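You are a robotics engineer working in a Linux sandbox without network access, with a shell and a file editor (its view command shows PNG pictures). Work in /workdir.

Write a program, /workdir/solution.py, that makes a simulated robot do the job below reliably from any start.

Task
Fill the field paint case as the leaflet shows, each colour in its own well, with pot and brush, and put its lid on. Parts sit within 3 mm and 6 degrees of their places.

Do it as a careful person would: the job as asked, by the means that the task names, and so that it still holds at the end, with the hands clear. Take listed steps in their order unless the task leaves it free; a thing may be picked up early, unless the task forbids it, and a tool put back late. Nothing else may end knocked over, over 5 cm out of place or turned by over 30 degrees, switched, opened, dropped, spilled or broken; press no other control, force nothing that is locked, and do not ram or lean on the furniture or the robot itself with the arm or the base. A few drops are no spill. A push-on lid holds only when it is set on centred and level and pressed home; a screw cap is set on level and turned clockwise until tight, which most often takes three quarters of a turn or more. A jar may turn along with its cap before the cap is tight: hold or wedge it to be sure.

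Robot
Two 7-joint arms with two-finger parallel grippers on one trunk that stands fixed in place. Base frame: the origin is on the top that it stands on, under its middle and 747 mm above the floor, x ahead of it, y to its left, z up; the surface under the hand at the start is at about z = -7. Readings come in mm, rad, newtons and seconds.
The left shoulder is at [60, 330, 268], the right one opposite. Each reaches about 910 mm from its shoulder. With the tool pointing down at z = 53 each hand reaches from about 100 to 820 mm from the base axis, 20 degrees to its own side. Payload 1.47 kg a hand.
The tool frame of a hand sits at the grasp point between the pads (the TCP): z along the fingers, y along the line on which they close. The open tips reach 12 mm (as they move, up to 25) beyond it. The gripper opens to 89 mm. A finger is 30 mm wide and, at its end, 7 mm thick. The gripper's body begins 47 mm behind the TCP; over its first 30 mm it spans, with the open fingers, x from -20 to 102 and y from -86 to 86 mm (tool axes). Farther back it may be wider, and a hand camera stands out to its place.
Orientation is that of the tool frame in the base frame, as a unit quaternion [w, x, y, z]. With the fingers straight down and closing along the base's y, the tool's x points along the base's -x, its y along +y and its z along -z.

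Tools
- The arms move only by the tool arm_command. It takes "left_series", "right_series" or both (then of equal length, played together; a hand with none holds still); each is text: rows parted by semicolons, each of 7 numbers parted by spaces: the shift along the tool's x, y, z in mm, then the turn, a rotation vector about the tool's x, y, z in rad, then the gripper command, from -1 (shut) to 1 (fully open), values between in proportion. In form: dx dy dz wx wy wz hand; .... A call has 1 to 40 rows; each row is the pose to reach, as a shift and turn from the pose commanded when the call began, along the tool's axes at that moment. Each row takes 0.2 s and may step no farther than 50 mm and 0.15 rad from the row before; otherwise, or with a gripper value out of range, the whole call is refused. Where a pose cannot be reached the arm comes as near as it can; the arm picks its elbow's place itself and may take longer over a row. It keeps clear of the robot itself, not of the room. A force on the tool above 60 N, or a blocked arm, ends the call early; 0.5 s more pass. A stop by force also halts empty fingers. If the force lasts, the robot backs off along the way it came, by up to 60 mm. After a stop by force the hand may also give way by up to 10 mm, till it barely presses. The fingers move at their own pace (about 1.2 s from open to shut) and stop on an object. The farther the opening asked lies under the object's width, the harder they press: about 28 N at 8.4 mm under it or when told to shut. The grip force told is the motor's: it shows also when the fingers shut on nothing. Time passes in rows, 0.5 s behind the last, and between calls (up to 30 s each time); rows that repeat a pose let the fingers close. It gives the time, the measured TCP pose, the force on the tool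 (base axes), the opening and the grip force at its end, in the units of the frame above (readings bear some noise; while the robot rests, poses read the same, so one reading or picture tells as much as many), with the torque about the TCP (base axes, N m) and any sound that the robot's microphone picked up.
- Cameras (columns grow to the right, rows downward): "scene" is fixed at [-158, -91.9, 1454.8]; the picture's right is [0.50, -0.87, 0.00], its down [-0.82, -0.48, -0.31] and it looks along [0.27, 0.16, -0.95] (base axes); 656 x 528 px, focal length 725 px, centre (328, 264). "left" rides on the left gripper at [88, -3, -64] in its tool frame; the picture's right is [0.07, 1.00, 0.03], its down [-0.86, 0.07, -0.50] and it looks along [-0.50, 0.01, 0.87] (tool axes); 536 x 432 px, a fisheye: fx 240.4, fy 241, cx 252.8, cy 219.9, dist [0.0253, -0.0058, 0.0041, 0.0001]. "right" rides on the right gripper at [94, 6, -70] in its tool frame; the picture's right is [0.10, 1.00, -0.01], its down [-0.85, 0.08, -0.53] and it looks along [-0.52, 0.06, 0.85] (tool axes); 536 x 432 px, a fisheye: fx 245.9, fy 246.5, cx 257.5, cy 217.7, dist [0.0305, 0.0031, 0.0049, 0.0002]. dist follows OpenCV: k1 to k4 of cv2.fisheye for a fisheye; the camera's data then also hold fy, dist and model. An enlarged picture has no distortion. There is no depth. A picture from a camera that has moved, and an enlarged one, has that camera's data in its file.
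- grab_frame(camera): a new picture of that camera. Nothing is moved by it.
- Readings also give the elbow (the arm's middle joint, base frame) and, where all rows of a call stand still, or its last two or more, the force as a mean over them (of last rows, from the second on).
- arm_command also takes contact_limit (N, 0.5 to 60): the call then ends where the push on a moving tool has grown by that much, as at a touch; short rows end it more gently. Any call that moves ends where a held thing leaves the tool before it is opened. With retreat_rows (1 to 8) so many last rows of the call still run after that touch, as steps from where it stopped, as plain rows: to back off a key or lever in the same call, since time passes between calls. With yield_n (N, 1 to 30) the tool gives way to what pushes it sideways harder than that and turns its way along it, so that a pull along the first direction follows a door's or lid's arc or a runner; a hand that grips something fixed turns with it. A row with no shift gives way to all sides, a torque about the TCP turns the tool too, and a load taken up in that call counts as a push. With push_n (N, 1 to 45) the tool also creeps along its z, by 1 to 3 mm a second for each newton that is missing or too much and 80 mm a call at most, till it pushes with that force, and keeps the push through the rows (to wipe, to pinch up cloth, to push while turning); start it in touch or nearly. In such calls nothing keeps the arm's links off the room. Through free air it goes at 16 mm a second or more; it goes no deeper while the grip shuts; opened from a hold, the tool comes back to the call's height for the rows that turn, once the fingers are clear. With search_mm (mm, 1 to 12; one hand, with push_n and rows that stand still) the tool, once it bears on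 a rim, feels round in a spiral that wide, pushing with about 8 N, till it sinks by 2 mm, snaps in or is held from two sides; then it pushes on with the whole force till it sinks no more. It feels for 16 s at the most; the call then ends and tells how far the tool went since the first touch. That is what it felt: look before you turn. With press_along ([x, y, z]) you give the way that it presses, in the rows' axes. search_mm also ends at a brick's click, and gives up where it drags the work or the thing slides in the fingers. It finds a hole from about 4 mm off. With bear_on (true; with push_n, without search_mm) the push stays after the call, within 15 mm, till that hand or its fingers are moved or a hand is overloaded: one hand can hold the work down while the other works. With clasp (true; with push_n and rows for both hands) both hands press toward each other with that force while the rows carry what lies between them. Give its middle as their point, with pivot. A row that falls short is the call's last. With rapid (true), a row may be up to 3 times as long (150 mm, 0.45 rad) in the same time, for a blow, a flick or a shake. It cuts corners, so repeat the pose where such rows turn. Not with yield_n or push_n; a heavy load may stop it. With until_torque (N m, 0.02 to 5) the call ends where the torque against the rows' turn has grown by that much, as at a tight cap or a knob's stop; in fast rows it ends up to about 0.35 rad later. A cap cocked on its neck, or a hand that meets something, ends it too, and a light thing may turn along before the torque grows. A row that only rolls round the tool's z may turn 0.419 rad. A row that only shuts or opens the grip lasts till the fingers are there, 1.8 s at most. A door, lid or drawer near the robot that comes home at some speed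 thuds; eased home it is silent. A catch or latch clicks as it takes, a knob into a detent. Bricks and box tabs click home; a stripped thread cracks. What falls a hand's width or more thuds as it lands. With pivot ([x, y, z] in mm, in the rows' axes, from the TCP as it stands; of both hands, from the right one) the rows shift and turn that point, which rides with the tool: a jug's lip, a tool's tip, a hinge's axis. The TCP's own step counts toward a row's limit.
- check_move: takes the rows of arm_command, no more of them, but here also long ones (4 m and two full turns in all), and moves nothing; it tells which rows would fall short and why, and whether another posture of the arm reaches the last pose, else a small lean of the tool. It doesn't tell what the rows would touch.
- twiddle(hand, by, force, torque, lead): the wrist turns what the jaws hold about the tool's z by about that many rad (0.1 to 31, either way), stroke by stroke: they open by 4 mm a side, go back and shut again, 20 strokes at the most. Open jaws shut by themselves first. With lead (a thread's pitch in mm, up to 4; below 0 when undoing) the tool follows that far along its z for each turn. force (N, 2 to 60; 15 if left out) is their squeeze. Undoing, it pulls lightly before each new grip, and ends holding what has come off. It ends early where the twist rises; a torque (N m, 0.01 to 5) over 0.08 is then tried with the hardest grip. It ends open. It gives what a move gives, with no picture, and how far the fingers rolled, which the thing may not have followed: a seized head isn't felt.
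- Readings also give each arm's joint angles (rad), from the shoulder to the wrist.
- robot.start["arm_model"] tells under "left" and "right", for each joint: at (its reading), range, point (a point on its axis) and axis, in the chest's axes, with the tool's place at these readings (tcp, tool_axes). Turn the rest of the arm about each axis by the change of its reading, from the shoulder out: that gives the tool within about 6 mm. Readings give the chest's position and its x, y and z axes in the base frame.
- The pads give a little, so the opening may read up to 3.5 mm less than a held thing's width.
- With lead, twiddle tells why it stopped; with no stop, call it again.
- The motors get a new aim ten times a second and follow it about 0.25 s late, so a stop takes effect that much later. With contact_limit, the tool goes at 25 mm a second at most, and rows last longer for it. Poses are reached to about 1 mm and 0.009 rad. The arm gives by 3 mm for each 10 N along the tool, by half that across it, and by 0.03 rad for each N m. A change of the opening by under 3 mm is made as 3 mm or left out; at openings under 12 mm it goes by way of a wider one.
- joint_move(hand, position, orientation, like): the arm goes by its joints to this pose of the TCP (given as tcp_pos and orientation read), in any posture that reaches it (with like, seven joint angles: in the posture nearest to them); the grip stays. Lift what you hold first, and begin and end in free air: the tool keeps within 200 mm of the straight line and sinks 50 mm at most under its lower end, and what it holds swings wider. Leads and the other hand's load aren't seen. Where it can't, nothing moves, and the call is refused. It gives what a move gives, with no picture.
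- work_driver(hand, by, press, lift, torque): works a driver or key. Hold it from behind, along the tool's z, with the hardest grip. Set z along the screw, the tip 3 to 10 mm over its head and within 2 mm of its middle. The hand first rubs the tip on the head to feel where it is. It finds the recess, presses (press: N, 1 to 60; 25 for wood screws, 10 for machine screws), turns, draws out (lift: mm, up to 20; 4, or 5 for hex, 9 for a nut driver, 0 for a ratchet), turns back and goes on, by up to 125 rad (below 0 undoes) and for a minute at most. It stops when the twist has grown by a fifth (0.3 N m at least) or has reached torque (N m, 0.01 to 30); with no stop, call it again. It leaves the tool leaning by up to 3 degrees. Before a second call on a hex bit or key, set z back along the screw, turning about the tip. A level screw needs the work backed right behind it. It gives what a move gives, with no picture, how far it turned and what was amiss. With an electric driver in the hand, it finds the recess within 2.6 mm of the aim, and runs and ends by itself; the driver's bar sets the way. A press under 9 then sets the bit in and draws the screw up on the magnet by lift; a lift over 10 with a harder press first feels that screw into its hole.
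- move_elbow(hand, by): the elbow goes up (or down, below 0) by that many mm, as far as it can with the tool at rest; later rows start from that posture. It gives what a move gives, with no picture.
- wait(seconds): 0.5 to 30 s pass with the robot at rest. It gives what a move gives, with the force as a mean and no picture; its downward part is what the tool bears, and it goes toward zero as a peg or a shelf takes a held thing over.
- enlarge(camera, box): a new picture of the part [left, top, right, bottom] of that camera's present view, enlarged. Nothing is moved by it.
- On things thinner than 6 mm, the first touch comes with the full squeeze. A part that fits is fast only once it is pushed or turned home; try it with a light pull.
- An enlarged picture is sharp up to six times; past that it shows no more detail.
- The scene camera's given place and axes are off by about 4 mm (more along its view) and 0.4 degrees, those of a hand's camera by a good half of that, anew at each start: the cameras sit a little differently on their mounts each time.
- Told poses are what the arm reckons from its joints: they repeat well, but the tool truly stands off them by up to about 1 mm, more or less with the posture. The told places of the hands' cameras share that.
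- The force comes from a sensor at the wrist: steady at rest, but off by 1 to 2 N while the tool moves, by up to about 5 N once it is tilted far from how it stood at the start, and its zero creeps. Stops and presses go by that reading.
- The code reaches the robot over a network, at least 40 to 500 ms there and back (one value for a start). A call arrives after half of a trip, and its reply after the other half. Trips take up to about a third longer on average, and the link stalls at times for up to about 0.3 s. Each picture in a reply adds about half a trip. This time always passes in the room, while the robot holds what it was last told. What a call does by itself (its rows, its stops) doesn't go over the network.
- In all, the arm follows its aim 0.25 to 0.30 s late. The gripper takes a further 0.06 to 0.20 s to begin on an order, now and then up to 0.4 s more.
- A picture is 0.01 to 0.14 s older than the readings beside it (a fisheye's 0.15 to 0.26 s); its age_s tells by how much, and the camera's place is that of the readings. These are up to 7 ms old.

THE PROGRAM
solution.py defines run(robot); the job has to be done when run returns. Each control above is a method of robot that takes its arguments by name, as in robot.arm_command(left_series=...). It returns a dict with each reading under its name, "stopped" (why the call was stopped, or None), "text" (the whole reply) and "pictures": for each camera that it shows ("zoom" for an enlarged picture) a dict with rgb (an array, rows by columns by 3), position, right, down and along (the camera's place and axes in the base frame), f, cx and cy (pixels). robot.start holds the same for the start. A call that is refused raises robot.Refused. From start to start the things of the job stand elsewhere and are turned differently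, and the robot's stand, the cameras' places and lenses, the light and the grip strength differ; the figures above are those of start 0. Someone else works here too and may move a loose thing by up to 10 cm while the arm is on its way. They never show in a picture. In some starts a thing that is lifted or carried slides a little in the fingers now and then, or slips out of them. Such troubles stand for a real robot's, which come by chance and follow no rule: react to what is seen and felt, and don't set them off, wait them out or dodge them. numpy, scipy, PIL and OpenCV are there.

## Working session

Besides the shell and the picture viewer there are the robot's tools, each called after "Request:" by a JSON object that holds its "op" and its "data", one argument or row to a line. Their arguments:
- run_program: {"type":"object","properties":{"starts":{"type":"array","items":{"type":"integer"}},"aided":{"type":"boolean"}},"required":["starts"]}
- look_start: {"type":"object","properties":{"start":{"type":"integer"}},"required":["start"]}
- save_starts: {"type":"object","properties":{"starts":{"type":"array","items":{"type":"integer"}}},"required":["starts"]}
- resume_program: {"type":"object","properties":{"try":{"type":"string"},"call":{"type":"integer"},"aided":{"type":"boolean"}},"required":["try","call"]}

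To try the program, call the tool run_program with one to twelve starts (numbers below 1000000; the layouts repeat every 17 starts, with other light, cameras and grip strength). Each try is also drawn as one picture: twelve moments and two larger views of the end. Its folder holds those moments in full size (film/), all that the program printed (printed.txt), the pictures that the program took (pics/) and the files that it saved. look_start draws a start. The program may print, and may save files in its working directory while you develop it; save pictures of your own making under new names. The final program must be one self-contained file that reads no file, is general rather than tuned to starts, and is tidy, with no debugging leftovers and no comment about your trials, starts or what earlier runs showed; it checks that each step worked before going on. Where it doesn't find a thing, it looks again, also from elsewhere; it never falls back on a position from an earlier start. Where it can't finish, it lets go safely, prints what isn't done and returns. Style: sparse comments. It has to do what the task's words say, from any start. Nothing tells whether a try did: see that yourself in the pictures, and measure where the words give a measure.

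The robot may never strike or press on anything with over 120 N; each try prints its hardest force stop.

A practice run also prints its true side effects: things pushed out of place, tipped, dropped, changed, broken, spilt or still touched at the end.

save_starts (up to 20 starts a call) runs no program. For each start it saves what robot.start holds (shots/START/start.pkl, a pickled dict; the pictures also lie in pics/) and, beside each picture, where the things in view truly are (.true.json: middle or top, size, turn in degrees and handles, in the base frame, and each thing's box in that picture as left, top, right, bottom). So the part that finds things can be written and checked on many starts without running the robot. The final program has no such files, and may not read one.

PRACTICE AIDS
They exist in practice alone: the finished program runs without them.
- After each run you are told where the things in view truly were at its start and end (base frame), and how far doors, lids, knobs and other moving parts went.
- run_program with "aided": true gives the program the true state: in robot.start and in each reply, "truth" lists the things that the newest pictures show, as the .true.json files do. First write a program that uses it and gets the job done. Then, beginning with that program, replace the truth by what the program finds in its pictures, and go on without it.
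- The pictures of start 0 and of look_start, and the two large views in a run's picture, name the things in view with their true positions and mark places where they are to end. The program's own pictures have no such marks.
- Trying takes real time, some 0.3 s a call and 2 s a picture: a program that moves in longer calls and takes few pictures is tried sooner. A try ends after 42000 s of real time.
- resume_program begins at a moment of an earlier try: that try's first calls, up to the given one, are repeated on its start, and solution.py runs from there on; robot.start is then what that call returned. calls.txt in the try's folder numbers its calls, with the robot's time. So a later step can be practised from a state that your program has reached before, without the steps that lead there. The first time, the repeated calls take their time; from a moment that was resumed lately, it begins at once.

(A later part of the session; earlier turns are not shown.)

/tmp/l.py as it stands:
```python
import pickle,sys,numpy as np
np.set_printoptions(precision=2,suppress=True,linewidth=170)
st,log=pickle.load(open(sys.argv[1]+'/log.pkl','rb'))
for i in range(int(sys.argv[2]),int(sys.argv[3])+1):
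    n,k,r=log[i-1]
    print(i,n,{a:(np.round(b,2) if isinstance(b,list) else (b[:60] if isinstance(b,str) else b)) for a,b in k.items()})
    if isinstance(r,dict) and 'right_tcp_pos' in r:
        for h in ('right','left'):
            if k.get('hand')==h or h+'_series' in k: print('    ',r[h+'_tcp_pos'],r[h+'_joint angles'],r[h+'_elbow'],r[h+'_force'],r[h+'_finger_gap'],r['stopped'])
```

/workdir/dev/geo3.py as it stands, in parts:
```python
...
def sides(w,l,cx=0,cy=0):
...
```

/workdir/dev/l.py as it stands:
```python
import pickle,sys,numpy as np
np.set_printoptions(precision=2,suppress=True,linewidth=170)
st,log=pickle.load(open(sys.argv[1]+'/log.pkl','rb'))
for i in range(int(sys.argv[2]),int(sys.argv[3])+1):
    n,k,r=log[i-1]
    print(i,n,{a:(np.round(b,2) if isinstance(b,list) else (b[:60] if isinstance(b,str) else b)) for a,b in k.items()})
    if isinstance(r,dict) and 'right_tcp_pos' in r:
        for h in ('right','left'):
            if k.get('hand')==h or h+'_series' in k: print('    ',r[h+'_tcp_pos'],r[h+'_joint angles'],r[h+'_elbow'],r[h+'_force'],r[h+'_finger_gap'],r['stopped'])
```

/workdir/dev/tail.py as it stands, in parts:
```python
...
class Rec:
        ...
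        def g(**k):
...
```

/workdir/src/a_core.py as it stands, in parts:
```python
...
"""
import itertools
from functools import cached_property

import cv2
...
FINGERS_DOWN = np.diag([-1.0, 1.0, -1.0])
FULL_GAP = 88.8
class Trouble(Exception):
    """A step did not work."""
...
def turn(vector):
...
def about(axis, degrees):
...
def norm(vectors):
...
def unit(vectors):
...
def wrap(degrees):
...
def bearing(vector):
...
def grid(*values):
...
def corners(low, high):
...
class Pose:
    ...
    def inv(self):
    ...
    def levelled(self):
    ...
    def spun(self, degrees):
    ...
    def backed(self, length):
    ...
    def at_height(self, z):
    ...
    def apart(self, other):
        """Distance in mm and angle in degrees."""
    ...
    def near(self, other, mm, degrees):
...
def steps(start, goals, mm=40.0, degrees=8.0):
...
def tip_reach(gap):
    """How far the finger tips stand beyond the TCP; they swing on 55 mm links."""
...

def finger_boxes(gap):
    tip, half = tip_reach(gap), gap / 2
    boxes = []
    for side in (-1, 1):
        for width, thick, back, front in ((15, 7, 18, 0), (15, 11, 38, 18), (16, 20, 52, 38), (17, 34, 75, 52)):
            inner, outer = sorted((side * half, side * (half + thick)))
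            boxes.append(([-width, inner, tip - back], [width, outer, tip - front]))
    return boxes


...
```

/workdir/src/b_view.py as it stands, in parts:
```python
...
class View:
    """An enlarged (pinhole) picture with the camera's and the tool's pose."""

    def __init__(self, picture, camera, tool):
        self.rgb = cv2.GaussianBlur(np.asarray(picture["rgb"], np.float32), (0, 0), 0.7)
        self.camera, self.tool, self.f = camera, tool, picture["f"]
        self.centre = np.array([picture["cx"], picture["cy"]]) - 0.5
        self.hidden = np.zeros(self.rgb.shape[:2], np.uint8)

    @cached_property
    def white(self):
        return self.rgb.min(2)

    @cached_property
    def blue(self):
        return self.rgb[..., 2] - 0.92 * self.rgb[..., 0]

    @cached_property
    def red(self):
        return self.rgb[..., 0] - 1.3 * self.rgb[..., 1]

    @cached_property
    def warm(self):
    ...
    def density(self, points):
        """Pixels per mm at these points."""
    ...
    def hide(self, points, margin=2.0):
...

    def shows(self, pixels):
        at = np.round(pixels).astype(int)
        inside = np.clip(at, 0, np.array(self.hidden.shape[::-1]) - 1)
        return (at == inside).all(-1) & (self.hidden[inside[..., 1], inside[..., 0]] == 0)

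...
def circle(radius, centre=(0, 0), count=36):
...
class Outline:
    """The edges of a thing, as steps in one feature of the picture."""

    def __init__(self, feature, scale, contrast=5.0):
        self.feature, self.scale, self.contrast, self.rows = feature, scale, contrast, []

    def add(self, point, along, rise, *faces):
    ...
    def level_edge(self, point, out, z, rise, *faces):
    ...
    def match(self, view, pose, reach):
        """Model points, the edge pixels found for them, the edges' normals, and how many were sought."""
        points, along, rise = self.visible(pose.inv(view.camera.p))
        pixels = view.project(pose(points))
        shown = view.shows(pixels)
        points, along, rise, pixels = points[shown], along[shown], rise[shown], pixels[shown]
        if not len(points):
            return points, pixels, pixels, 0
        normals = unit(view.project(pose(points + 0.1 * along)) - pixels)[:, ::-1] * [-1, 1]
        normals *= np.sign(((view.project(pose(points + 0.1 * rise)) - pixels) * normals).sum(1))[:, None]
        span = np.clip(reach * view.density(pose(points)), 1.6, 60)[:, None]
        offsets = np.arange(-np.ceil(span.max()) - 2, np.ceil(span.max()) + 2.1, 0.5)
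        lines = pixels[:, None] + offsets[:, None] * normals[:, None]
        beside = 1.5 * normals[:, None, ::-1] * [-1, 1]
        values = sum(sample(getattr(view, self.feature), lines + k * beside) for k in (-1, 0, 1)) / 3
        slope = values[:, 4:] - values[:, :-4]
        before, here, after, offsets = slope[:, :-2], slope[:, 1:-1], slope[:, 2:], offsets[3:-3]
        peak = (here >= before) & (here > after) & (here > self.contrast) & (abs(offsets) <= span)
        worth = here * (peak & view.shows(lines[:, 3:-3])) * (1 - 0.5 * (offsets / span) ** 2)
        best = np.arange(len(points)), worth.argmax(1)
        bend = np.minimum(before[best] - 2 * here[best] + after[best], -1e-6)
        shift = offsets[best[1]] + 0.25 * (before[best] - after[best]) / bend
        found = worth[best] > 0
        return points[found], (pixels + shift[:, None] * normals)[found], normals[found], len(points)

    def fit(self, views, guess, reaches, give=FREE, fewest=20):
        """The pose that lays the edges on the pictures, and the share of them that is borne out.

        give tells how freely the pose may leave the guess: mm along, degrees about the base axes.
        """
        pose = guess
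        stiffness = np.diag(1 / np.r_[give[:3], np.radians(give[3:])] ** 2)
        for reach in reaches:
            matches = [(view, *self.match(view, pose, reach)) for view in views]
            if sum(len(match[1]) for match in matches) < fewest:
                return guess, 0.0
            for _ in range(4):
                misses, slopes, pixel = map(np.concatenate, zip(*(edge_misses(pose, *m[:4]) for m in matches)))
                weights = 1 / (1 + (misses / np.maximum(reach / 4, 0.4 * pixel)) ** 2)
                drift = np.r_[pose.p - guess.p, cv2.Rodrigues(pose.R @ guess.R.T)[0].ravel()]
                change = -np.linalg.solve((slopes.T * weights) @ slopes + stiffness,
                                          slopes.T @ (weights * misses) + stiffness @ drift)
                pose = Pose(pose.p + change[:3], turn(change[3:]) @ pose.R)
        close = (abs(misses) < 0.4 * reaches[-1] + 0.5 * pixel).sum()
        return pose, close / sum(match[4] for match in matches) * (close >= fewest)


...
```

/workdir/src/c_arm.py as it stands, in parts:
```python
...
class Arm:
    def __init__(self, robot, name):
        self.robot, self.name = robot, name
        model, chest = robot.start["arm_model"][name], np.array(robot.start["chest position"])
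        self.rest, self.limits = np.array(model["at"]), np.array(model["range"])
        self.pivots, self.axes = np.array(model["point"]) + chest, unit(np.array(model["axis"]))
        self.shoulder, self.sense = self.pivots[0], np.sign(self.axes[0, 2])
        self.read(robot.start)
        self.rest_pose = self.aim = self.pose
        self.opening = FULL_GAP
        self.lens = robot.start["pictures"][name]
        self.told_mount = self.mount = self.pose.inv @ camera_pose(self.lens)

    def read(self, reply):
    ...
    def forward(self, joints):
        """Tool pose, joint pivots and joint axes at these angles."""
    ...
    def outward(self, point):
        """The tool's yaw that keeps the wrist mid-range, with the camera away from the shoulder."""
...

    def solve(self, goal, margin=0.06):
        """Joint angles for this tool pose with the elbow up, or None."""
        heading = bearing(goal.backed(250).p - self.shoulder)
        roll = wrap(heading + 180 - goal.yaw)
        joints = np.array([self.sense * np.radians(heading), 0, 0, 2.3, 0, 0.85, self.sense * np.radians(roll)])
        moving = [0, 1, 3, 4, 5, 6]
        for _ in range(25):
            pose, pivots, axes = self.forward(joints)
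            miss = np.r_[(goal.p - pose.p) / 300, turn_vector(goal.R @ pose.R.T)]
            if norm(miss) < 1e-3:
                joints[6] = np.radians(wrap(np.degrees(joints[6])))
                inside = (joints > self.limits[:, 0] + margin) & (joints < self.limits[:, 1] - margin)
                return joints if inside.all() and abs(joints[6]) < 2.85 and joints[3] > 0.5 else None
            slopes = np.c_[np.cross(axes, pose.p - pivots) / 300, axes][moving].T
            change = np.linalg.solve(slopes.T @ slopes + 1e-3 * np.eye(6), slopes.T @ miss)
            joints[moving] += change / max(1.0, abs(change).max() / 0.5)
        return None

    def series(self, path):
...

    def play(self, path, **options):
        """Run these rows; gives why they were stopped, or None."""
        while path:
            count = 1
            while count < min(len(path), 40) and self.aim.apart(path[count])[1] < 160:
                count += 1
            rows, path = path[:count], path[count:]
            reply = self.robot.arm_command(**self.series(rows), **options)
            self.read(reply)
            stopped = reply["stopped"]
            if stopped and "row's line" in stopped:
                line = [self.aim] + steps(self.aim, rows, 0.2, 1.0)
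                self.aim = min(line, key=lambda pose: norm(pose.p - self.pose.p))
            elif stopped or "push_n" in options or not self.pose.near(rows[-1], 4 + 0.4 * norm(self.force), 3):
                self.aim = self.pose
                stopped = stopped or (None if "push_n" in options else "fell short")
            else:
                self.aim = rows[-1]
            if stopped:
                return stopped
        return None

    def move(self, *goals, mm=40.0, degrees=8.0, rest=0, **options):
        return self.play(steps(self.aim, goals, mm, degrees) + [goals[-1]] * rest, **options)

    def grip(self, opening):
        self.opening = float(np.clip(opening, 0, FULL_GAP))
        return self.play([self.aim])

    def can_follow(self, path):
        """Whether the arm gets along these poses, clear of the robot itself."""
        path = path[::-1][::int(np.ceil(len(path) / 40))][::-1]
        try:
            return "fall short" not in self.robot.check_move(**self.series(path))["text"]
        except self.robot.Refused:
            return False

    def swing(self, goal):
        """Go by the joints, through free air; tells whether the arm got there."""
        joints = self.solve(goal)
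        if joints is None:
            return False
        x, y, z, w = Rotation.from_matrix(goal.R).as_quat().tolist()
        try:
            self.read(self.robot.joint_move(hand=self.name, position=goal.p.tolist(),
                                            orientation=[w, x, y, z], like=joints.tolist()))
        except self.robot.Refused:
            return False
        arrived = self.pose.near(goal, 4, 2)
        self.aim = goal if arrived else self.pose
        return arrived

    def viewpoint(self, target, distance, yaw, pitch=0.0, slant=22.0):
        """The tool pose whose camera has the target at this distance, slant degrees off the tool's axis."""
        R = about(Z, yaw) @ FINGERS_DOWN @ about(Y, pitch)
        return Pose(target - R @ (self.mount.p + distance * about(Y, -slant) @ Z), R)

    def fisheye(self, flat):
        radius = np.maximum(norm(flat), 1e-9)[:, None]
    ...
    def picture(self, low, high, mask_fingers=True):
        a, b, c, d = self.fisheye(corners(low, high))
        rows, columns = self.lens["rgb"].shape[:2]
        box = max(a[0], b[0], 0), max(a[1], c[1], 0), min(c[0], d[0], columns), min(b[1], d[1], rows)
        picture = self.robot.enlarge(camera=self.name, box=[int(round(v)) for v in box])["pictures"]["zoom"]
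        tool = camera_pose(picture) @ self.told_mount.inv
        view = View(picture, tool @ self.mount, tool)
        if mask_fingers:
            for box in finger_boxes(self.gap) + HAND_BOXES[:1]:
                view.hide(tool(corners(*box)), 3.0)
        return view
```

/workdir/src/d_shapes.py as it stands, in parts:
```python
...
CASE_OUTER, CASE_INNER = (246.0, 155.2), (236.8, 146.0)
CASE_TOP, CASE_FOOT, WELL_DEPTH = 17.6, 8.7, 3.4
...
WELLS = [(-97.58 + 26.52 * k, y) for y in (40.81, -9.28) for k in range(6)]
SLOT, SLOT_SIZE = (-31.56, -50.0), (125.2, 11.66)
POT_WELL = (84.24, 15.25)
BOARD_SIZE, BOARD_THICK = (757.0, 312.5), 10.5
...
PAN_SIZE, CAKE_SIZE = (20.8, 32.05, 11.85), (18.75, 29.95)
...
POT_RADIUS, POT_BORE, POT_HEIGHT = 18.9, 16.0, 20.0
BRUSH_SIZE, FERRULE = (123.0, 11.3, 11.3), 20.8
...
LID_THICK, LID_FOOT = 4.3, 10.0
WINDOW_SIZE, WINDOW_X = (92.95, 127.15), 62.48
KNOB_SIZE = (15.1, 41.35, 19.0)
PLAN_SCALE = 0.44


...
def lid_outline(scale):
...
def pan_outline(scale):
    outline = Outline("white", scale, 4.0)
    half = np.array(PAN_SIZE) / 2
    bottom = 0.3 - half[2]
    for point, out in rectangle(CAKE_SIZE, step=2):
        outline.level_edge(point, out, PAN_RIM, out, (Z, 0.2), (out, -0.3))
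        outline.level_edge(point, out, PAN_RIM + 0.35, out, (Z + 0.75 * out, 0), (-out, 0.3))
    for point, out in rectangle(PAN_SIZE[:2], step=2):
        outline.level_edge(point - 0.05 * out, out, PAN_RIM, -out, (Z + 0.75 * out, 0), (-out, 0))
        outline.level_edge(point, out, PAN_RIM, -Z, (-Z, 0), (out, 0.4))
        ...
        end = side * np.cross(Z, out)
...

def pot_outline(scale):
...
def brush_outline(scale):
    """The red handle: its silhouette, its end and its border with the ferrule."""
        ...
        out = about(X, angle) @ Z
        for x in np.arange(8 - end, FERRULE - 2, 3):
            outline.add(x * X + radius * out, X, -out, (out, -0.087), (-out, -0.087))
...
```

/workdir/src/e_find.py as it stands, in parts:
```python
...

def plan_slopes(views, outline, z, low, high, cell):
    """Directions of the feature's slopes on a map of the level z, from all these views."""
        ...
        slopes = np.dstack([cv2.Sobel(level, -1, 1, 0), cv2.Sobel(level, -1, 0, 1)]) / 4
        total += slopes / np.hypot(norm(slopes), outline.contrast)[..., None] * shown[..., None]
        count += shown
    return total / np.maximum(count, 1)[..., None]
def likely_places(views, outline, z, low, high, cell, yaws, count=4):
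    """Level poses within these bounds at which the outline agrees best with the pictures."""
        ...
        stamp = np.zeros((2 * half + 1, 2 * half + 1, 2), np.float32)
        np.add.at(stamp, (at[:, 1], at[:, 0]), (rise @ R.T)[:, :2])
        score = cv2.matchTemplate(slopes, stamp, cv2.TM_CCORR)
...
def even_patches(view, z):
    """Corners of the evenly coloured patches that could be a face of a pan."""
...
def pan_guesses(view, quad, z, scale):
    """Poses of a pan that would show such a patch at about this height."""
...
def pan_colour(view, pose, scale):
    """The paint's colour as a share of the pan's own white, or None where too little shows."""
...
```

View /tmp/a.png

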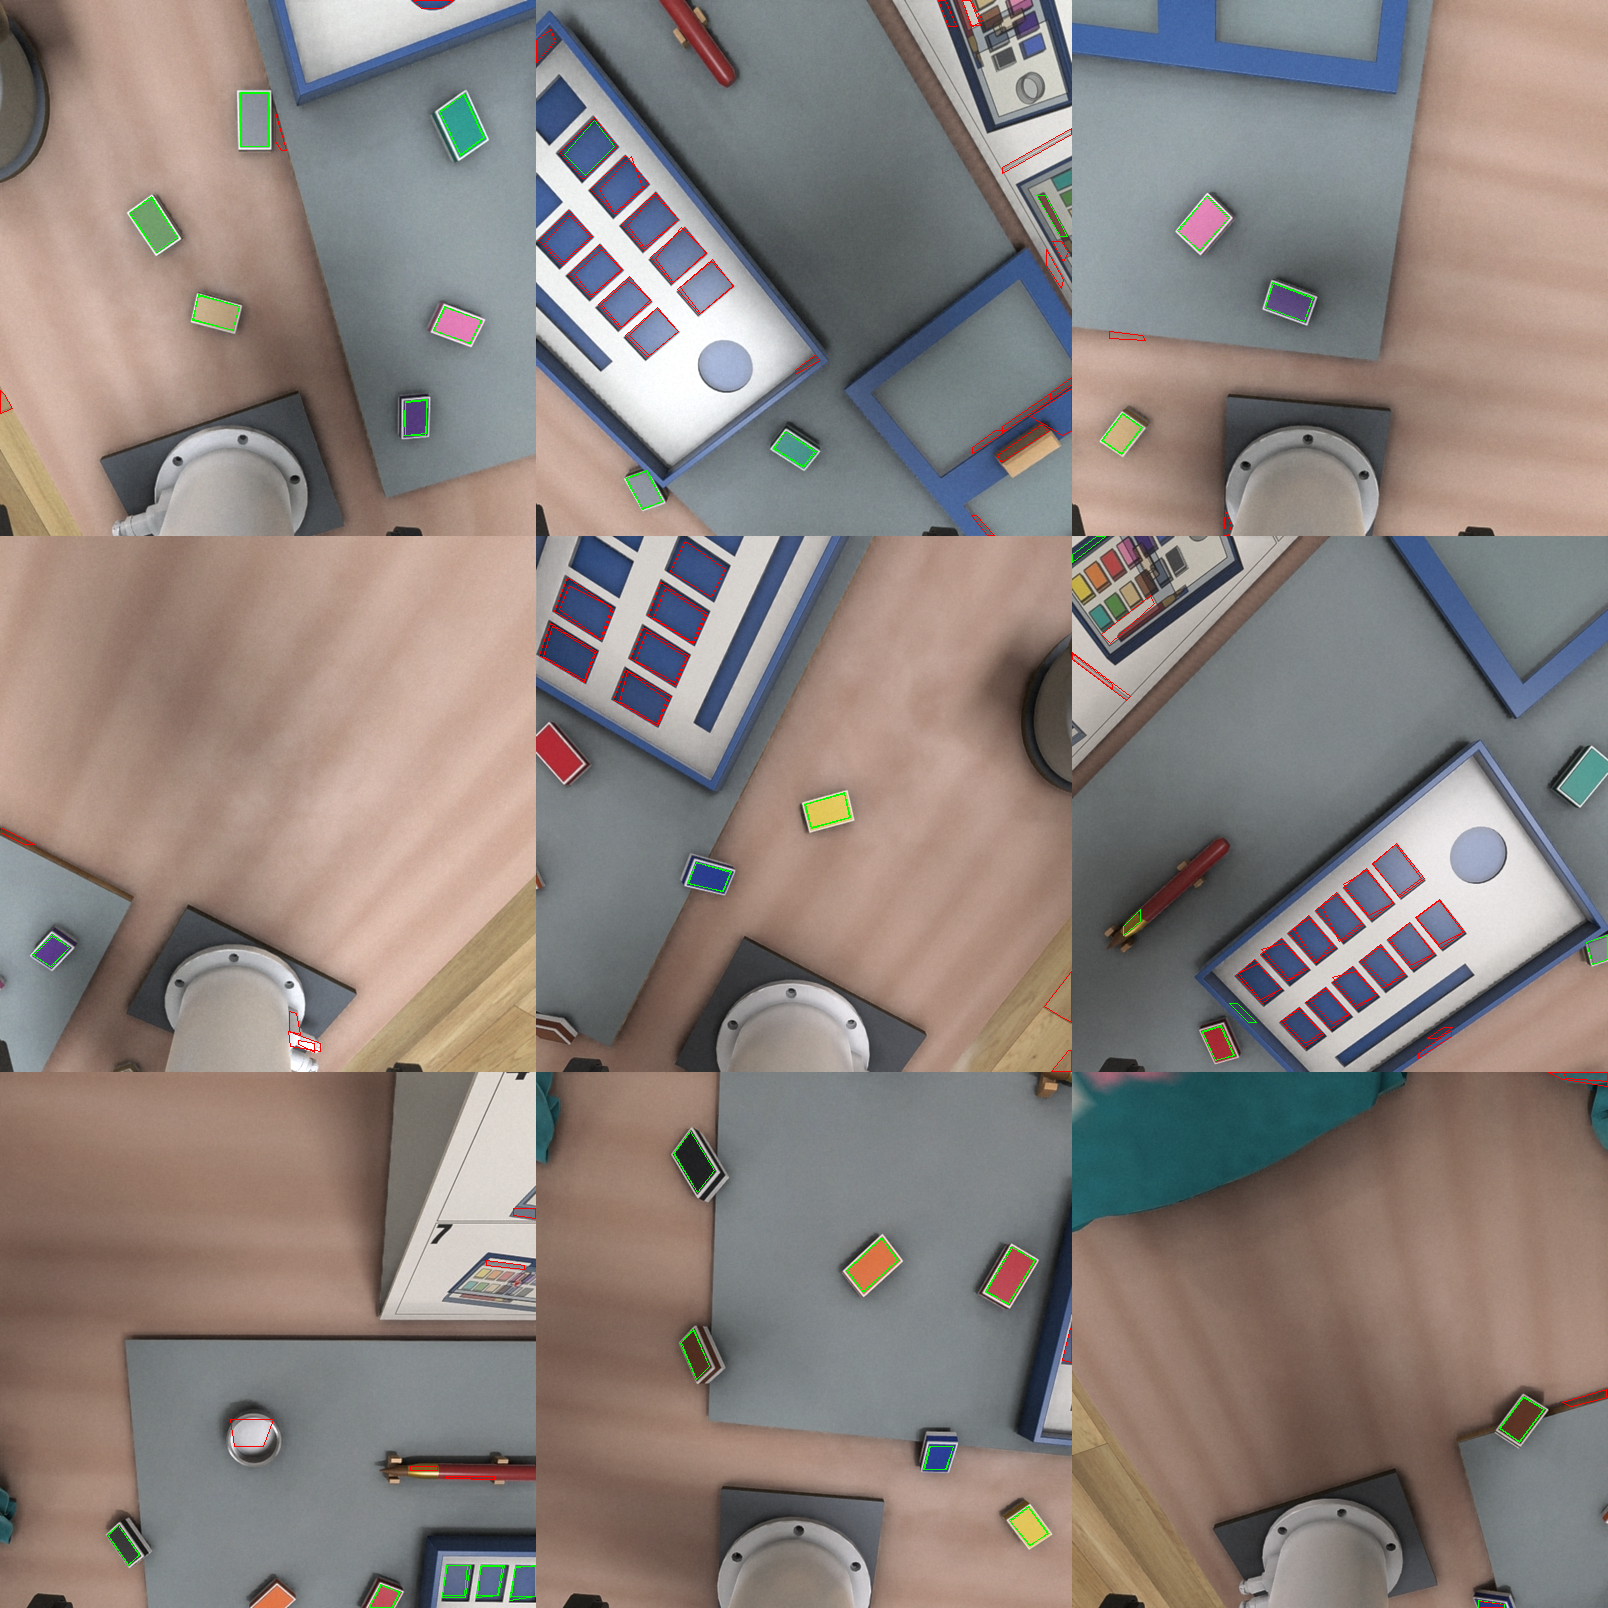

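```bash
cd /workdir; ls runs/010_start1/pics | head -8; python3 /tmp/l.py runs/010_start1 1 2
python3 - <<'E'
import re
p='src/a_core.py'; s=open(p).read()
i=s.index('def finger_boxes')
s=s[:i]+'''def finger_boxes(gap, spread=0.0):
    """The room that the fingers take at this gap, and while each opens by spread."""
    tip, half = tip_reach(gap), gap / 2
    boxes = []
    for side in (-1, 1):
        for width, thick, back, front in ((15, 7, 18, 0), (15, 11, 38, 18), (16, 20, 52, 38), (17, 34, 75, 52)):
            inner, outer = sorted((side * half, side * (half + thick + spread)))
            boxes.append(([-width, inner, tip - back], [width, outer, tip - front]))
    return boxes


PALM_BOX = ([-24, -58, -80], [24, 58, -45])
HAND_BOXES = [PALM_BOX, ([-42, -62, -150], [42, 62, -78]), ([-48, -48, -290], [48, 48, -150]),
              ([70, -30, -108], [126, 30, -52]), ([30, -14, -138], [84, 14, -76])]


def blocks(boxes, pose=Pose()):
    """Boxes (low, high) of that frame, each as its middle, half size and three axes."""
    low, high = np.array(boxes, float).transpose(1, 0, 2)
    axes = np.tile(pose.R.T, (len(low), 1, 1))
    return np.concatenate([pose((low + high) / 2)[:, None], (high - low)[:, None] / 2, axes], 1)


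def round_boxes(radius, low, high):
    return [([-a * radius, -b * radius, low], [a * radius, b * radius, high])
            for a, b in ((1, 0.45), (0.8, 0.8), (0.45, 1))]


def clearance(first, second, most=20.0):
    """A lower bound on the distance between two sets of blocks; below 0 where they overlap."""
    def gaps(a, b, axes):
        extent = sum((abs(axes @ block[:, 2:].transpose(0, 2, 1)) * block[:, 1:2]).sum(2) for block in (a, b))
        return (abs((axes * (a[:, :1] - b[:, :1])).sum(2)) - extent).max(1)

    a, b = np.repeat(first, len(second), 0), np.tile(second, (len(first), 1, 1))
    by_faces = gaps(a, b, np.concatenate([a[:, 2:], b[:, 2:]], 1))
    close = by_faces < most
    a, b = a[close], b[close]
    by_edges = gaps(a, b, unit(np.cross(a[:, 2:, None], b[:, None, 2:]).reshape(-1, 9, 3) + 1e-6))
    return np.maximum(by_faces[close], by_edges).min(initial=most)


'''
s=s.replace("import itertools\n","import itertools\nfrom collections import namedtuple\n")
open(p,'w').write(s)

p='src/b_view.py'; s=open(p).read()
s=s.replace('''    def __init__(self, feature, scale, contrast=5.0):
        self.feature, self.scale, self.contrast, self.rows = feature, scale, contrast, []
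''','''    def __init__(self, feature, scale, contrast=5.0, signed=True):
        self.feature, self.scale, self.contrast, self.signed = feature, scale, contrast, signed
        self.rows = []
''')
s=s.replace('''        slope = values[:, 4:] - values[:, :-4]
''','''        slope = values[:, 4:] - values[:, :-4]
        slope = slope if self.signed else abs(slope)
''')
s=s.replace("return pose, close / sum(match[4] for match in matches) * (close >= fewest)","return pose, close / (sum(match[4] for match in matches) + fewest)")
s=s.replace('''    def shows(self, pixels):''','''    def hide_boxes(self, boxes, pose, margin=2.0):
        for box in boxes:
            self.hide(pose(corners(*box)), margin)

    def shows(self, pixels):''')
open(p,'w').write(s)

p='src/c_arm.py'; s=open(p).read()
s=s.replace('''        self.opening = FULL_GAP
''','''        self.opening, self.parked = FULL_GAP, False
        self.part = self.held = self.width = None
''')
s=s.replace("def solve(self, goal, margin=0.06):","def solve(self, goal, margin=0.03):")
a=s.index('    def play(self'); b=s.index('    def can_follow')
s=s[:a]+'''    def play(self, path, **options):
        """Run these rows; tells whether a contact limit ended them."""
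        for first in range(0, len(path), 40):
            rows = path[first:first + 40]
            reply = self.robot.arm_command(**self.series(rows), **options)
            self.read(reply)
            stopped = reply["stopped"]
            if stopped and "row's line" in stopped:
                line = [self.aim] + steps(self.aim, rows, 0.2, 1.0)
                self.aim = min(line, key=lambda pose: norm(pose.p - self.pose.p))
                return True
            if stopped or not self.pose.near(rows[-1], 4 + 0.4 * norm(self.force), 4):
                self.aim = self.pose
                raise Trouble(stopped or f"the {self.name} hand fell short")
            self.aim = rows[-1]
        return False

    def move(self, *goals, mm=30.0, degrees=8.0, **options):
        return self.play(steps(self.aim, goals, mm, degrees), **options)

    def approach(self, goal):
        if self.move(goal, mm=5.0, contact_limit=7):
            raise Trouble(f"the {self.name} hand met something")

    def rest(self):
        self.play([self.aim])

    def grip(self, opening):
        self.opening = float(np.clip(opening, 0, FULL_GAP))
        self.rest()

    def body(self, pose):
        """The blocks of the hand and its load."""
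        hand = blocks(finger_boxes(self.gap) + HAND_BOXES, pose)
        return np.concatenate([hand, blocks(self.part.boxes, pose @ self.held)]) if self.part else hand

'''+s[b:]
a=s.index('    def swing(self'); b=s.index('    def viewpoint')
s=s[:a]+'''    def swing(self, goal):
        """Go by the joints, through free air; tells whether the robot took the order."""
        x, y, z, w = Rotation.from_matrix(goal.R).as_quat().tolist()
        try:
            reply = self.robot.joint_move(hand=self.name, position=goal.p.tolist(),
                                          orientation=[w, x, y, z], like=self.solve(goal).tolist())
        except self.robot.Refused:
            return False
        self.read(reply)
        self.aim, self.parked = goal, False
        if reply["stopped"] or not self.pose.near(goal, 5, 3):
            self.aim = self.pose
            raise Trouble(reply["stopped"] or f"the {self.name} hand fell short")
        return True

    def station(self, heading, radius, z):
        """A tool pose about the shoulder; the heading counts toward the other arm."""
        place = self.shoulder * [1, 1, 0] + radius * about(Z, self.sense * heading) @ X + z * Z
        return Pose(place, about(Z, self.outward(place)) @ FINGERS_DOWN)

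'''+s[b:]
s=s.replace('''            for box in finger_boxes(self.gap) + HAND_BOXES[:1]:
                view.hide(tool(corners(*box)), 3.0)
''','''            view.hide_boxes(finger_boxes(self.gap) + [PALM_BOX], tool)
''')
open(p,'w').write(s)

p='src/d_shapes.py'; s=open(p).read()
s=s.replace('''    outline = Outline("white", scale, 4.0)
    for radius, rise in ((POT_RADIUS, -1), (POT_BORE, 1)):
        for point, out in circle(radius, count=48):
            outline.level_edge(point, out, POT_HEIGHT / 2 - 0.3, rise * out)
''','''    outline = Outline("bright", scale, 2.5, signed=False)
    for radius in (POT_RADIUS, POT_BORE):
        for point, out in circle(radius, count=72):
            outline.level_edge(point, out, POT_HEIGHT / 2 - 0.7, out)
''')
s=s.replace("for x in np.arange(8 - end, FERRULE - 2, 3):","for x in np.arange(8 - end, FERRULE - 2, 1.5):")
s=s.replace("PLAN_SCALE = 0.44\n","""# The leaflet's picture from above: its scale, and the sheet about its middle.
PLAN_SCALE, SHEET_BOX = 0.44, ([-360, -70, -150], [90, 270, 6])
""")
open(p,'w').write(s)
p='src/b_view.py'; s=open(p).read()
s=s.replace('''    @cached_property
    def blue(self):''','''    @cached_property
    def bright(self):
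        return 100 * np.log(self.rgb[..., :2].mean(2) + 20)

    @cached_property
    def blue(self):''')
open(p,'w').write(s)

p='src/e_find.py'; s=open(p).read()
s=s.replace('''def plan_slopes(''','''def directions(vectors, signed):
    """Where the sign of an edge is open, the angles are doubled."""
    x, y = vectors[..., 0], vectors[..., 1]
    return vectors if signed else np.stack([x * x - y * y, 2 * x * y], -1)


def plan_slopes(''')
s=s.replace('''        total += slopes / np.hypot(norm(slopes), outline.contrast)[..., None] * shown[..., None]
''','''        slopes /= np.hypot(norm(slopes), outline.contrast)[..., None]
        total += directions(slopes, outline.signed) * shown[..., None]
''')
s=s.replace("(rise @ R.T)[:, :2])","directions((rise @ R.T)[:, :2], outline.signed))")
open(p,'w').write(s)
E
cat > src/f_parts.py <<'E'
# ---------------------------------------------------------------- the parts

Sighting = namedtuple("Sighting", "pose quality eye colour")
Grip = namedtuple("Grip", "cost tool width arm spread", defaults=(None, 0.0))
NEARBY = (30, 30, 8, 30, 30, 40)


class Part:
    """A loose thing with its seat in the case's frame."""

    twins = [np.eye(3), about(Z, 180)]
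    foot = 4.65
    pitches = range(-30, 61, 10)
    inset, engaged, rise, depth = 1.6, 2.0, 2.6, WELL_DEPTH
    sure, margin = 0.5, 12.0
    cell, yaws = 1.0, [0]

    def __init__(self, name, scale, outline, boxes, place):
        self.name, self.scale, self.outline = name, scale, outline
        self.boxes = np.array(boxes, float) * scale
        self.low, self.high = self.boxes[:, 0].min(0), self.boxes[:, 1].max(0)
        self.seat = Pose(np.multiply(place, scale))
        self.pose, self.lost, self.seated = None, True, False
        self.failed_grips = []

    def surroundings(self, pose):
        return pose(corners(self.low - [self.margin, self.margin, 0], self.high + [self.margin, self.margin, 0]))

    def guesses(self, view, middle, radius):
        """Poses worth a fit, for a part that stands at the height of middle."""
        return likely_places([view], self.outline, middle[2] - self.low[2], middle - radius, middle + radius,
                             self.cell, self.yaws, 3)

    def fit(self, view, guess, give=NEARBY):
        finest = max(0.4, 1.1 / view.density(guess.p))
        reaches = [reach for reach in (3 * self.cell, 1.5 * self.cell, 0.7) if reach > finest] + [finest]
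        return Sighting(*self.outline.fit([view], guess, reaches, give), view.camera.p, None)

    def like(self, pose, other):
        """The same placement, turned as nearly like the other as the part's symmetry allows."""
        return min((pose @ Pose(R=twin) for twin in self.twins), key=lambda twin: twin.apart(other)[1])

    def sits(self, case):
        offset = (case @ self.seat).inv @ self.like(self.pose, case @ self.seat)
        return offset.near(Pose(), 2.0, 4.0)

    def grips(self, pose, square):
        """Ways to take the part as it lies. Square ones leave its foot free for the seat."""
        options = grid((0, 7, -7), (0, 2, -2, 5, -5), (0, 1.5, 3)) if square else grid(self.pitches, range(-12, 13, 4), (0, 2.5))
        for cost, handle, half in self.handles():
            half = np.multiply(half, self.scale)
            face = grid(np.linspace(-0.9, 0.9, 7), [0], np.linspace(-0.95, 0.95, 20)) * half
            tips = grid((-15, 15), (-half[1] - 9, half[1] + 9), [0])
            up = Z if square else (pose @ handle).R[2]
            for pitch, shift, back in options:
                pads = Pose(R=FINGERS_DOWN @ about(Y, pitch)) @ Pose(shift * X)
                lean = 180 - (pose @ handle @ pads).tilt
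                if lean > 62:
                    continue
                room = (pads(tips) @ up).min() + abs(up) @ half - (self.foot if square else 2.5)
                pads = pads.backed(back - min(room / -(pads.R[:, 2] @ up), 6.0))
                local = pads.inv(face)
                share = np.mean((abs(local[:, 0]) < 14) & (local[:, 2] < 0))
                if share >= 0.25:
                    effort = cost + 30 * max(0.0, 0.6 - share) + 0.2 * abs(shift) + back + lean / 8 + square * abs(pitch)
                    yield Grip(effort, handle @ pads.backed(tip_reach(2 * half[1])), 2 * half[1])

    def corner(self, sides):
        return np.r_[sides * self.high[:2], self.low[2]]

    def way_in(self, sides):
        """Poses in the seat's frame: one corner dips in and finds the walls, then the rest follows."""
        corner, (length, width, _) = self.corner(sides), self.high - self.low
        tilt = self.rise * np.array([-sides[1] / width, sides[0] / length, 0])
        low = self.depth - self.engaged
        for out, height, tilted in ((-self.inset, self.depth + 2.5, 1), (-self.inset, low, 1), (1.0, low, 1),
                                    (1.3, low, 0), (0, -0.5, 0)):
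            R = turn(tilted * tilt)
            yield Pose(corner + np.r_[out * sides, height] - R @ corner, R)


class Pan(Part):
    pitches = range(-170, 181, 10)

    def __init__(self, number, scale):
        half = np.array(PAN_SIZE) / 2
        super().__init__(f"pan {number + 1}", scale, pan_outline(scale), [(-half, half)],
                         [*WELLS[number], half[2] - WELL_DEPTH])
        self.colour = None

    def guesses(self, view, middle, radius):
        top = middle[2] + PAN_SIZE[2] * self.scale
        return [guess for quad in even_patches(view, top) for guess in pan_guesses(view, quad, top, self.scale)]

    def fit(self, view, guess, give=NEARBY):
        seen = super().fit(view, guess, give)
        return seen._replace(colour=pan_colour(view, seen.pose, self.scale))

    def handles(self):
        width, length, height = np.array(PAN_SIZE) / 2
        for spin in (0, 180):
            yield 0, Pose().spun(spin), (width, length, height)
            yield 8, Pose().spun(spin + 90), (length, width, height)


class Pot(Part):
    twins = [about(Z, spin) for spin in range(0, 360, 30)]
    foot, sure = 6.5, 0.45

    def __init__(self, scale):
        super().__init__("pot", scale, pot_outline(scale), round_boxes(POT_RADIUS, -POT_HEIGHT / 2, POT_HEIGHT / 2),
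                         [*POT_WELL, POT_HEIGHT / 2 - WELL_DEPTH])

    def like(self, pose, other):
        return pose.spun((pose.inv @ other).yaw)

    def corner(self, sides):
        return super().corner(unit(sides))

    def handles(self):
        for twin in self.twins:
            yield 0, Pose(R=twin), (8, POT_RADIUS, POT_HEIGHT / 2)


class Brush(Part):
    twins = [about(X, roll) for roll in (0, 8, -8, 14, -14)]
    foot, pitches = 2.4, (0, 15, -15, 30)
    cell, yaws = 2.0, range(0, 180, 6)

    def __init__(self, scale):
        half = np.array(BRUSH_SIZE) / 2
        super().__init__("brush", scale, brush_outline(scale), [(-half, half)], [*SLOT, half[2] - WELL_DEPTH])

    def fit(self, view, guess, give=NEARBY):
        def golden(pose):
            colours = view.colours(pose(grid(FERRULE + np.arange(3, 15, 2), (-2, 0, 2), [3]) * self.scale))
            return np.median((colours[:, 1] - colours[:, 2]) / (colours[:, 1] + 10)) if len(colours) else 0.2

        pose = super().fit(view, guess, give).pose
        other_way = pose @ Pose((FERRULE - BRUSH_SIZE[0] / 2) * self.scale * X, about(Z, 180))
        return super().fit(view, max((pose, other_way), key=golden), give)

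    def like(self, pose, other):
        _, y, z = pose.R.T @ other.R[:, 2]
        return pose @ Pose(R=turn(np.arctan2(-y, z) * X))

    def handles(self):
        for x, spin in itertools.product(range(-44, 13, 6), (0, 180)):
            yield abs(x + 8) / 3, Pose(x * self.scale * X).spun(spin), (12, BRUSH_SIZE[1] / 2, BRUSH_SIZE[2] / 2)

    def way_in(self, sides):
        return [Pose([0.4, 0, 6]), Pose([0.4, 0, 0])]


class Lid(Part):
    foot, pitches = 4.0, (0, 15, -15, 30)
    inset, engaged, rise, depth = 2.0, 3.0, 4.5, LID_FOOT - LID_THICK
    cell, yaws = 2.5, range(0, 180, 4)

    def __init__(self, scale):
        (x, y), (window_x, window_y) = np.array(CASE_OUTER) / 2, np.array(WINDOW_SIZE) / 2
        knob = np.array(KNOB_SIZE) / 2
        bars = [(-x, -y, x, -window_y), (-x, window_y, x, y), (-x, -y, -WINDOW_X - window_x, y),
                (WINDOW_X + window_x, -y, x, y), (window_x - WINDOW_X, -y, WINDOW_X - window_x, y)]
        boxes = [([*bar[:2], -LID_FOOT], [*bar[2:], 0]) for bar in bars] + [(knob * [-1, -1, 0], knob * [1, 1, 2])]
        super().__init__("lid", scale, lid_outline(scale), boxes, [0, 0, CASE_TOP + LID_THICK])

    def sits(self, case):
        seat = case @ self.seat
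        rim = corners(self.low, self.high)
        return norm(self.like(self.pose, seat)(rim) - seat(rim)).max() < 2.5

    def handles(self):
        width, length, height = np.array(KNOB_SIZE) / 2
        for spin in (0, 180):
            yield 0, Pose(height * self.scale * Z).spun(spin + 90), (length, width, height)
            yield 25, Pose(height * self.scale * Z).spun(spin), (width, length, height)


E
cat > src/g_room.py <<'E'
# ---------------------------------------------------------------- the room and the ways through it

MAST_BOXES = round_boxes(52, -20, 115) + [([-300, -45, 0], [10, 45, 600])]
BASE_BOXES = [([-130, -72, -20], [72, 72, 0])] + round_boxes(64, 0, 14) + round_boxes(52, 0, 260)
SIDE_REACH, TALLEST_PART, PILE_HEIGHT = 730.0, 30.0, 90.0
HOVER = 35.0


class Room:
    """What stands about, as far as it has been seen."""

    def __init__(self, arms):
        self.arms, self.scale = arms, 1.0
        self.case = self.board = self.leaflet = None
        self.parts, self.clutter = [], []
        self.board_top = self.table_top = 0.0

    def on_board(self, points, margin=0.0):
        return (abs(self.board.inv(points)[..., :2]) < np.multiply(BOARD_SIZE, self.scale) / 2 - margin).all(-1)

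    def in_case(self, points):
        return (abs(self.case.inv(points)[..., :2]) < np.multiply(CASE_INNER, self.scale) / 2).all(-1)

    def floor(self, points, margin=0.0):
        outside = np.where(self.on_board(points, margin), self.board_top, self.table_top)
        return np.where(self.in_case(points), self.case.p[2], outside)

    def settled(self, part, seen):
        """The seen pose, rid of such errors in tilt and distance as a single picture leaves."""
        pose, ray = seen.pose, seen.pose.p - seen.eye
        if self.in_case(pose.p):
            return pose
        doubt = norm(ray) / 50
        upward = max([*pose.R.T, *-pose.R.T], key=lambda axis: axis[2])
        points = grid(*np.linspace(part.low, part.high, 9).T)
        if np.degrees(np.arccos(min(upward[2], 1))) < 60 * doubt / max(part.high - part.low):
            pose = Pose(pose.p, turn(np.cross(upward, Z)) @ pose.R)
        gap = (pose(points)[:, 2] - self.floor(pose(points), 1.0)).min()
        return pose + -gap * ray / ray[2] if abs(gap) < doubt else pose

    def tall_things(self):
        things = [blocks(MAST_BOXES)] + [blocks(BASE_BOXES, Pose(arm.shoulder * [1, 1, 0])) for arm in self.arms]
        return things + ([blocks([SHEET_BOX], self.leaflet)] if self.leaflet else [])

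    def keep_out(self):
        """What a travelling hand stays out of: all that could lie on the table, seen or not."""
        things = self.tall_things() + [blocks([([-2e3, -2e3, -99], [2e3, 2e3, self.board_top + TALLEST_PART])])]
        if self.board:
            side = BOARD_SIZE[0] * self.scale / 2 + 50
            things.append(blocks([([side, -900, 0], [2e3, 900, PILE_HEIGHT]),
                                  ([-2e3, -900, 0], [-side, 900, PILE_HEIGHT])], self.board.at_height(self.table_top)))
        return np.concatenate(things + self.part_blocks())

    def part_blocks(self, without=None):
        carried = [arm.part for arm in self.arms]
        return [blocks(part.boxes, self.case @ part.seat if part.seated else part.pose) for part in self.parts
                if not part.lost and part is not without and part not in carried]

    def case_walls(self):
        (x, y), (inner_x, inner_y) = np.array(CASE_OUTER) / 2, np.array(CASE_INNER) / 2
        walls = [(-x, -y, x, -inner_y), (-x, inner_y, x, y), (-x, -y, -inner_x, y), (inner_x, -y, x, y)]
        return blocks(self.scale * np.array([([*w[:2], -CASE_FOOT], [*w[2:], CASE_TOP]) for w in walls]), self.case)

    def standing_things(self, without):
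        return np.concatenate(self.tall_things() + self.clutter + self.part_blocks(without) + [self.case_walls()])

    def obstacles(self, without):
        floors = [blocks([([-2e3, -2e3, -99], [2e3, 2e3, self.table_top])])]
        for size, pose in ((BOARD_SIZE, self.board), (CASE_INNER, self.case)):
            x, y = np.multiply(size, self.scale) / 2
            floors.append(blocks([([-x, -y, -30], [x, y, 0])], pose))
        return np.concatenate(floors + [self.standing_things(without)])

    def suits(self, arm, joints):
        """The arm stays over the work area, where there is no wall, and its wrist well above it."""
        pose, pivots, _ = arm.forward(joints)
        sideways = abs(self.case.inv([pivots[0], pivots[2], pivots[3], pivots[5], pose.p])[:, 0]) if self.case else [0]
        return max(sideways) < max(SIDE_REACH, sideways[0] + 50) and joints[1] > -1.1 and pivots[5, 2] > 130

    def reaches(self, arm, *poses):
        return all(joints is not None and self.suits(arm, joints) for joints in map(arm.solve, poses))

    def route(self, arm, goal):
        """Stops in free air, from above the hand to above the goal, or None."""
        keep_out = self.keep_out()

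        def above(pose):
            lifted = (pose + rise * Z for rise in range(0, 160, 5))
            return next((stop for stop in lifted if clearance(arm.body(stop), keep_out) >= 8), None)

        def clear(start, end):
            count = int((abs(end - start) * [1, 1, 1, 0.7, 0.5, 0.5, 0.3]).max() / 0.06) + 2
            return all(self.suits(arm, joints) and clearance(arm.body(arm.forward(joints)[0]), keep_out) >= 3
                       for joints in np.linspace(start, end, count + 1)[1:])

        first, last = above(arm.aim) or arm.aim, above(goal)
        if last is None or not self.reaches(arm, last, goal):
            return None
        start = arm.joints if first.near(arm.aim, 1, 1) or arm.solve(first) is None else arm.solve(first)
        heading = arm.sense * bearing((first.p + last.p) / 2 - arm.shoulder)
        high, ready = (first + 50 * Z, last + 50 * Z), arm.station(np.clip(heading, -60, 45), 400, 220)
        for between in ([], high[1:], high[:1], high, [ready], [high[0], ready, high[1]]):
            postures = [start] + [arm.solve(stop) for stop in (*between, last)]
            if all(joints is not None for joints in postures) and all(map(clear, postures, postures[1:])):
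                return [first, *between, last]
        return None


def strain(arm, pose):
    """A cost for turning the wrist far from mid-range."""
    return (wrap(pose.yaw - arm.outward(pose.p)) / 55) ** 2


class Planner:
    """Chooses grips, and the poses in which held parts are let go."""

    def __init__(self, room):
        self.room = room

    def open_grips(self, part, pose, square):
        """The grips that a hand can take, cheapest first."""
        room, options = self.room, []
        obstacles = room.obstacles(part)
        for grip, arm in itertools.product(part.grips(pose, square), room.arms):
            tool = pose @ grip.tool
            outside = abs(room.board.inv(tool([110, 0, -70]))[0]) - BOARD_SIZE[0] * room.scale / 2
            failures = sum(arm is other and tool.near(failed, 8, 12) for other, failed in part.failed_grips)
            cost = strain(arm, tool) + max(0.0, outside - 50) / 10 + norm(tool.p - arm.shoulder) / 100 + 15 * failures
            options.append(grip._replace(cost=grip.cost + cost, arm=arm))
        in_reach = {}
        for grip in sorted(options, key=lambda grip: grip.cost):
            tool = pose @ grip.tool
            kind = grip.arm, tool.R.round(2).tobytes()
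            if not in_reach.setdefault(kind, True):
                continue
            for spread in (8.0, 5.0, 3.0):
                if clearance(blocks(finger_boxes(grip.width, spread) + HAND_BOXES, tool), obstacles) >= 0.8:
                    in_reach[kind] = room.reaches(grip.arm, tool, tool.backed(HOVER))
                    if in_reach[kind]:
                        yield grip._replace(cost=grip.cost + 8 - spread, spread=spread)
                    break

    def seating(self, arm, part, held, width):
        """The cost of putting the part in when it is held so, and its pose in the case; or None."""
        room, options = self.room, []
        things = room.standing_things(part)
        hand = finger_boxes(width, 2.5) + HAND_BOXES
        for twin in part.twins:
            place = part.seat @ Pose(R=twin)
            tool = room.case @ place @ held.inv
            tips = tool(grid((-15, 15), (-width / 2 - 9, width / 2 + 9), [tip_reach(width)]))
            short = room.case.p[2] + 0.7 - tips[:, 2].min()
            if short > (5.5 if isinstance(part, Brush) else 1.3):
                continue
            place, tool = place + max(short, 0) * Z, tool + max(short, 0) * Z
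            spare = clearance(blocks(hand, tool), things, 3.0)
            if spare > -0.5 and room.reaches(arm, tool, tool + HOVER * Z):
                options.append((strain(arm, tool) + 2 * (3 - spare) + (180 - tool.tilt), place))
        return min(options, key=lambda option: option[0], default=None)

    def direct_grip(self, part, pose):
        """The best grip with which the part can go straight to its seat, or None."""
        best = None
        for grip in self.open_grips(part, pose, True):
            if best and grip.cost > best.cost:
                break
            seating = self.seating(grip.arm, part, part.like(grip.tool.inv, Pose(R=FINGERS_DOWN)), grip.width)
            if seating and (best is None or grip.cost + seating[0] < best.cost):
                best = grip._replace(cost=grip.cost + seating[0])
        return best

    def grip_for(self, part):
        grip = self.direct_grip(part, part.pose)
        if grip is None:
            grips = itertools.islice(self.open_grips(part, part.pose, False), 400)
            grip = next((g for g in grips if self.stopover(g.arm, part, g.tool.inv, g.width)), None)
        return grip

    def free_spots(self, part):
        room = self.room
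        radius = norm(part.high[:2])
        spots = room.board(grid(np.arange(-350, 351, 25), np.arange(-125, 126, 25), [0]))
        spots = spots[room.on_board(spots, min(radius + 15, 60))]
        things, taken = room.standing_things(part), []
        for spot in sorted(spots, key=lambda spot: norm(spot - part.pose.p)):
            if all(norm(spot - other) > 45 for other in taken) and \
                    clearance(blocks(round_boxes(max(radius, 45), 0, 40), Pose(spot)), things) > 0:
                taken.append(spot)
                yield spot

    def stopover(self, arm, part, held, width):
        """A tool pose that sets the part on the board, better placed for the next grip; or None."""
        def tilt(pitch):
            return Pose(R=FINGERS_DOWN @ about(Y, pitch) @ held.R).tilt

        pitch = min(range(-20, 51, 2), key=tilt)
        upright = tilt(pitch) < 32
        if not upright:
            pitch = min(range(-20, 61, 2), key=lambda pitch: abs(tilt(pitch) - 90))
            if part.pose.tilt < 120 or abs(tilt(pitch) - 90) > 12:
                return None
        room, hand = self.room, finger_boxes(width, 6.0) + HAND_BOXES
        things = room.standing_things(part)
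        for spot, yaw in itertools.product(self.free_spots(part), (0, 45, -45, 90, -90, 135, -135)):
            lying = Pose(spot, about(Z, arm.outward(spot) + yaw) @ FINGERS_DOWN @ about(Y, pitch) @ held.R)
            lying += (spot[2] - lying(corners(part.low, part.high))[:, 2].min()) * Z
            tool = lying @ held.inv
            if norm((spot - arm.shoulder)[:2]) > 250 and clearance(blocks(hand, tool), things) > 6 \
                    and room.reaches(arm, tool, tool + 45 * Z, tool.backed(HOVER)) \
                    and (not upright or self.direct_grip(part, lying.levelled().at_height(spot[2] - part.low[2]))):
                return tool
        return None


E
```

```text
000_left.json
000_left.png
000_right.json
000_right.png
000_scene.json
000_scene.png
004_zoom.json
004_zoom.png
1 joint_move {'hand': 'left', 'position': array([286.18, 526.97, 230.  ]), 'orientation': array([0.  , 0.94, 0.35, 0.  ]), 'like': array([-0.72, -0.6 ,  0.  ,  2.57,  0.  ,  1.17,  0.  ])}
     [286.3, 526.9, 230.0] [-0.71, -0.599, -0.003, 2.573, -0.005, 1.168, 0.002] [-32.0, 251.1, 540.1] [0.0, 0.0, 0.2] 88.7 None
2 joint_move {'hand': 'right', 'position': array([237.02, -87.99, 376.25]), 'orientation': array([-0.06,  0.88,  0.46,  0.12]), 'like': array([ 0.93, -0.81,  0.  ,  2.36,  0.01,  1.34, -0.03])}
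     [236.7, -87.8, 376.0] [0.922, -0.815, 0.009, 2.356, 0.016, 1.34, -0.03] [-48.1, -471.2, 506.9] [0.5, -0.1, 0.1] 88.7 None
```

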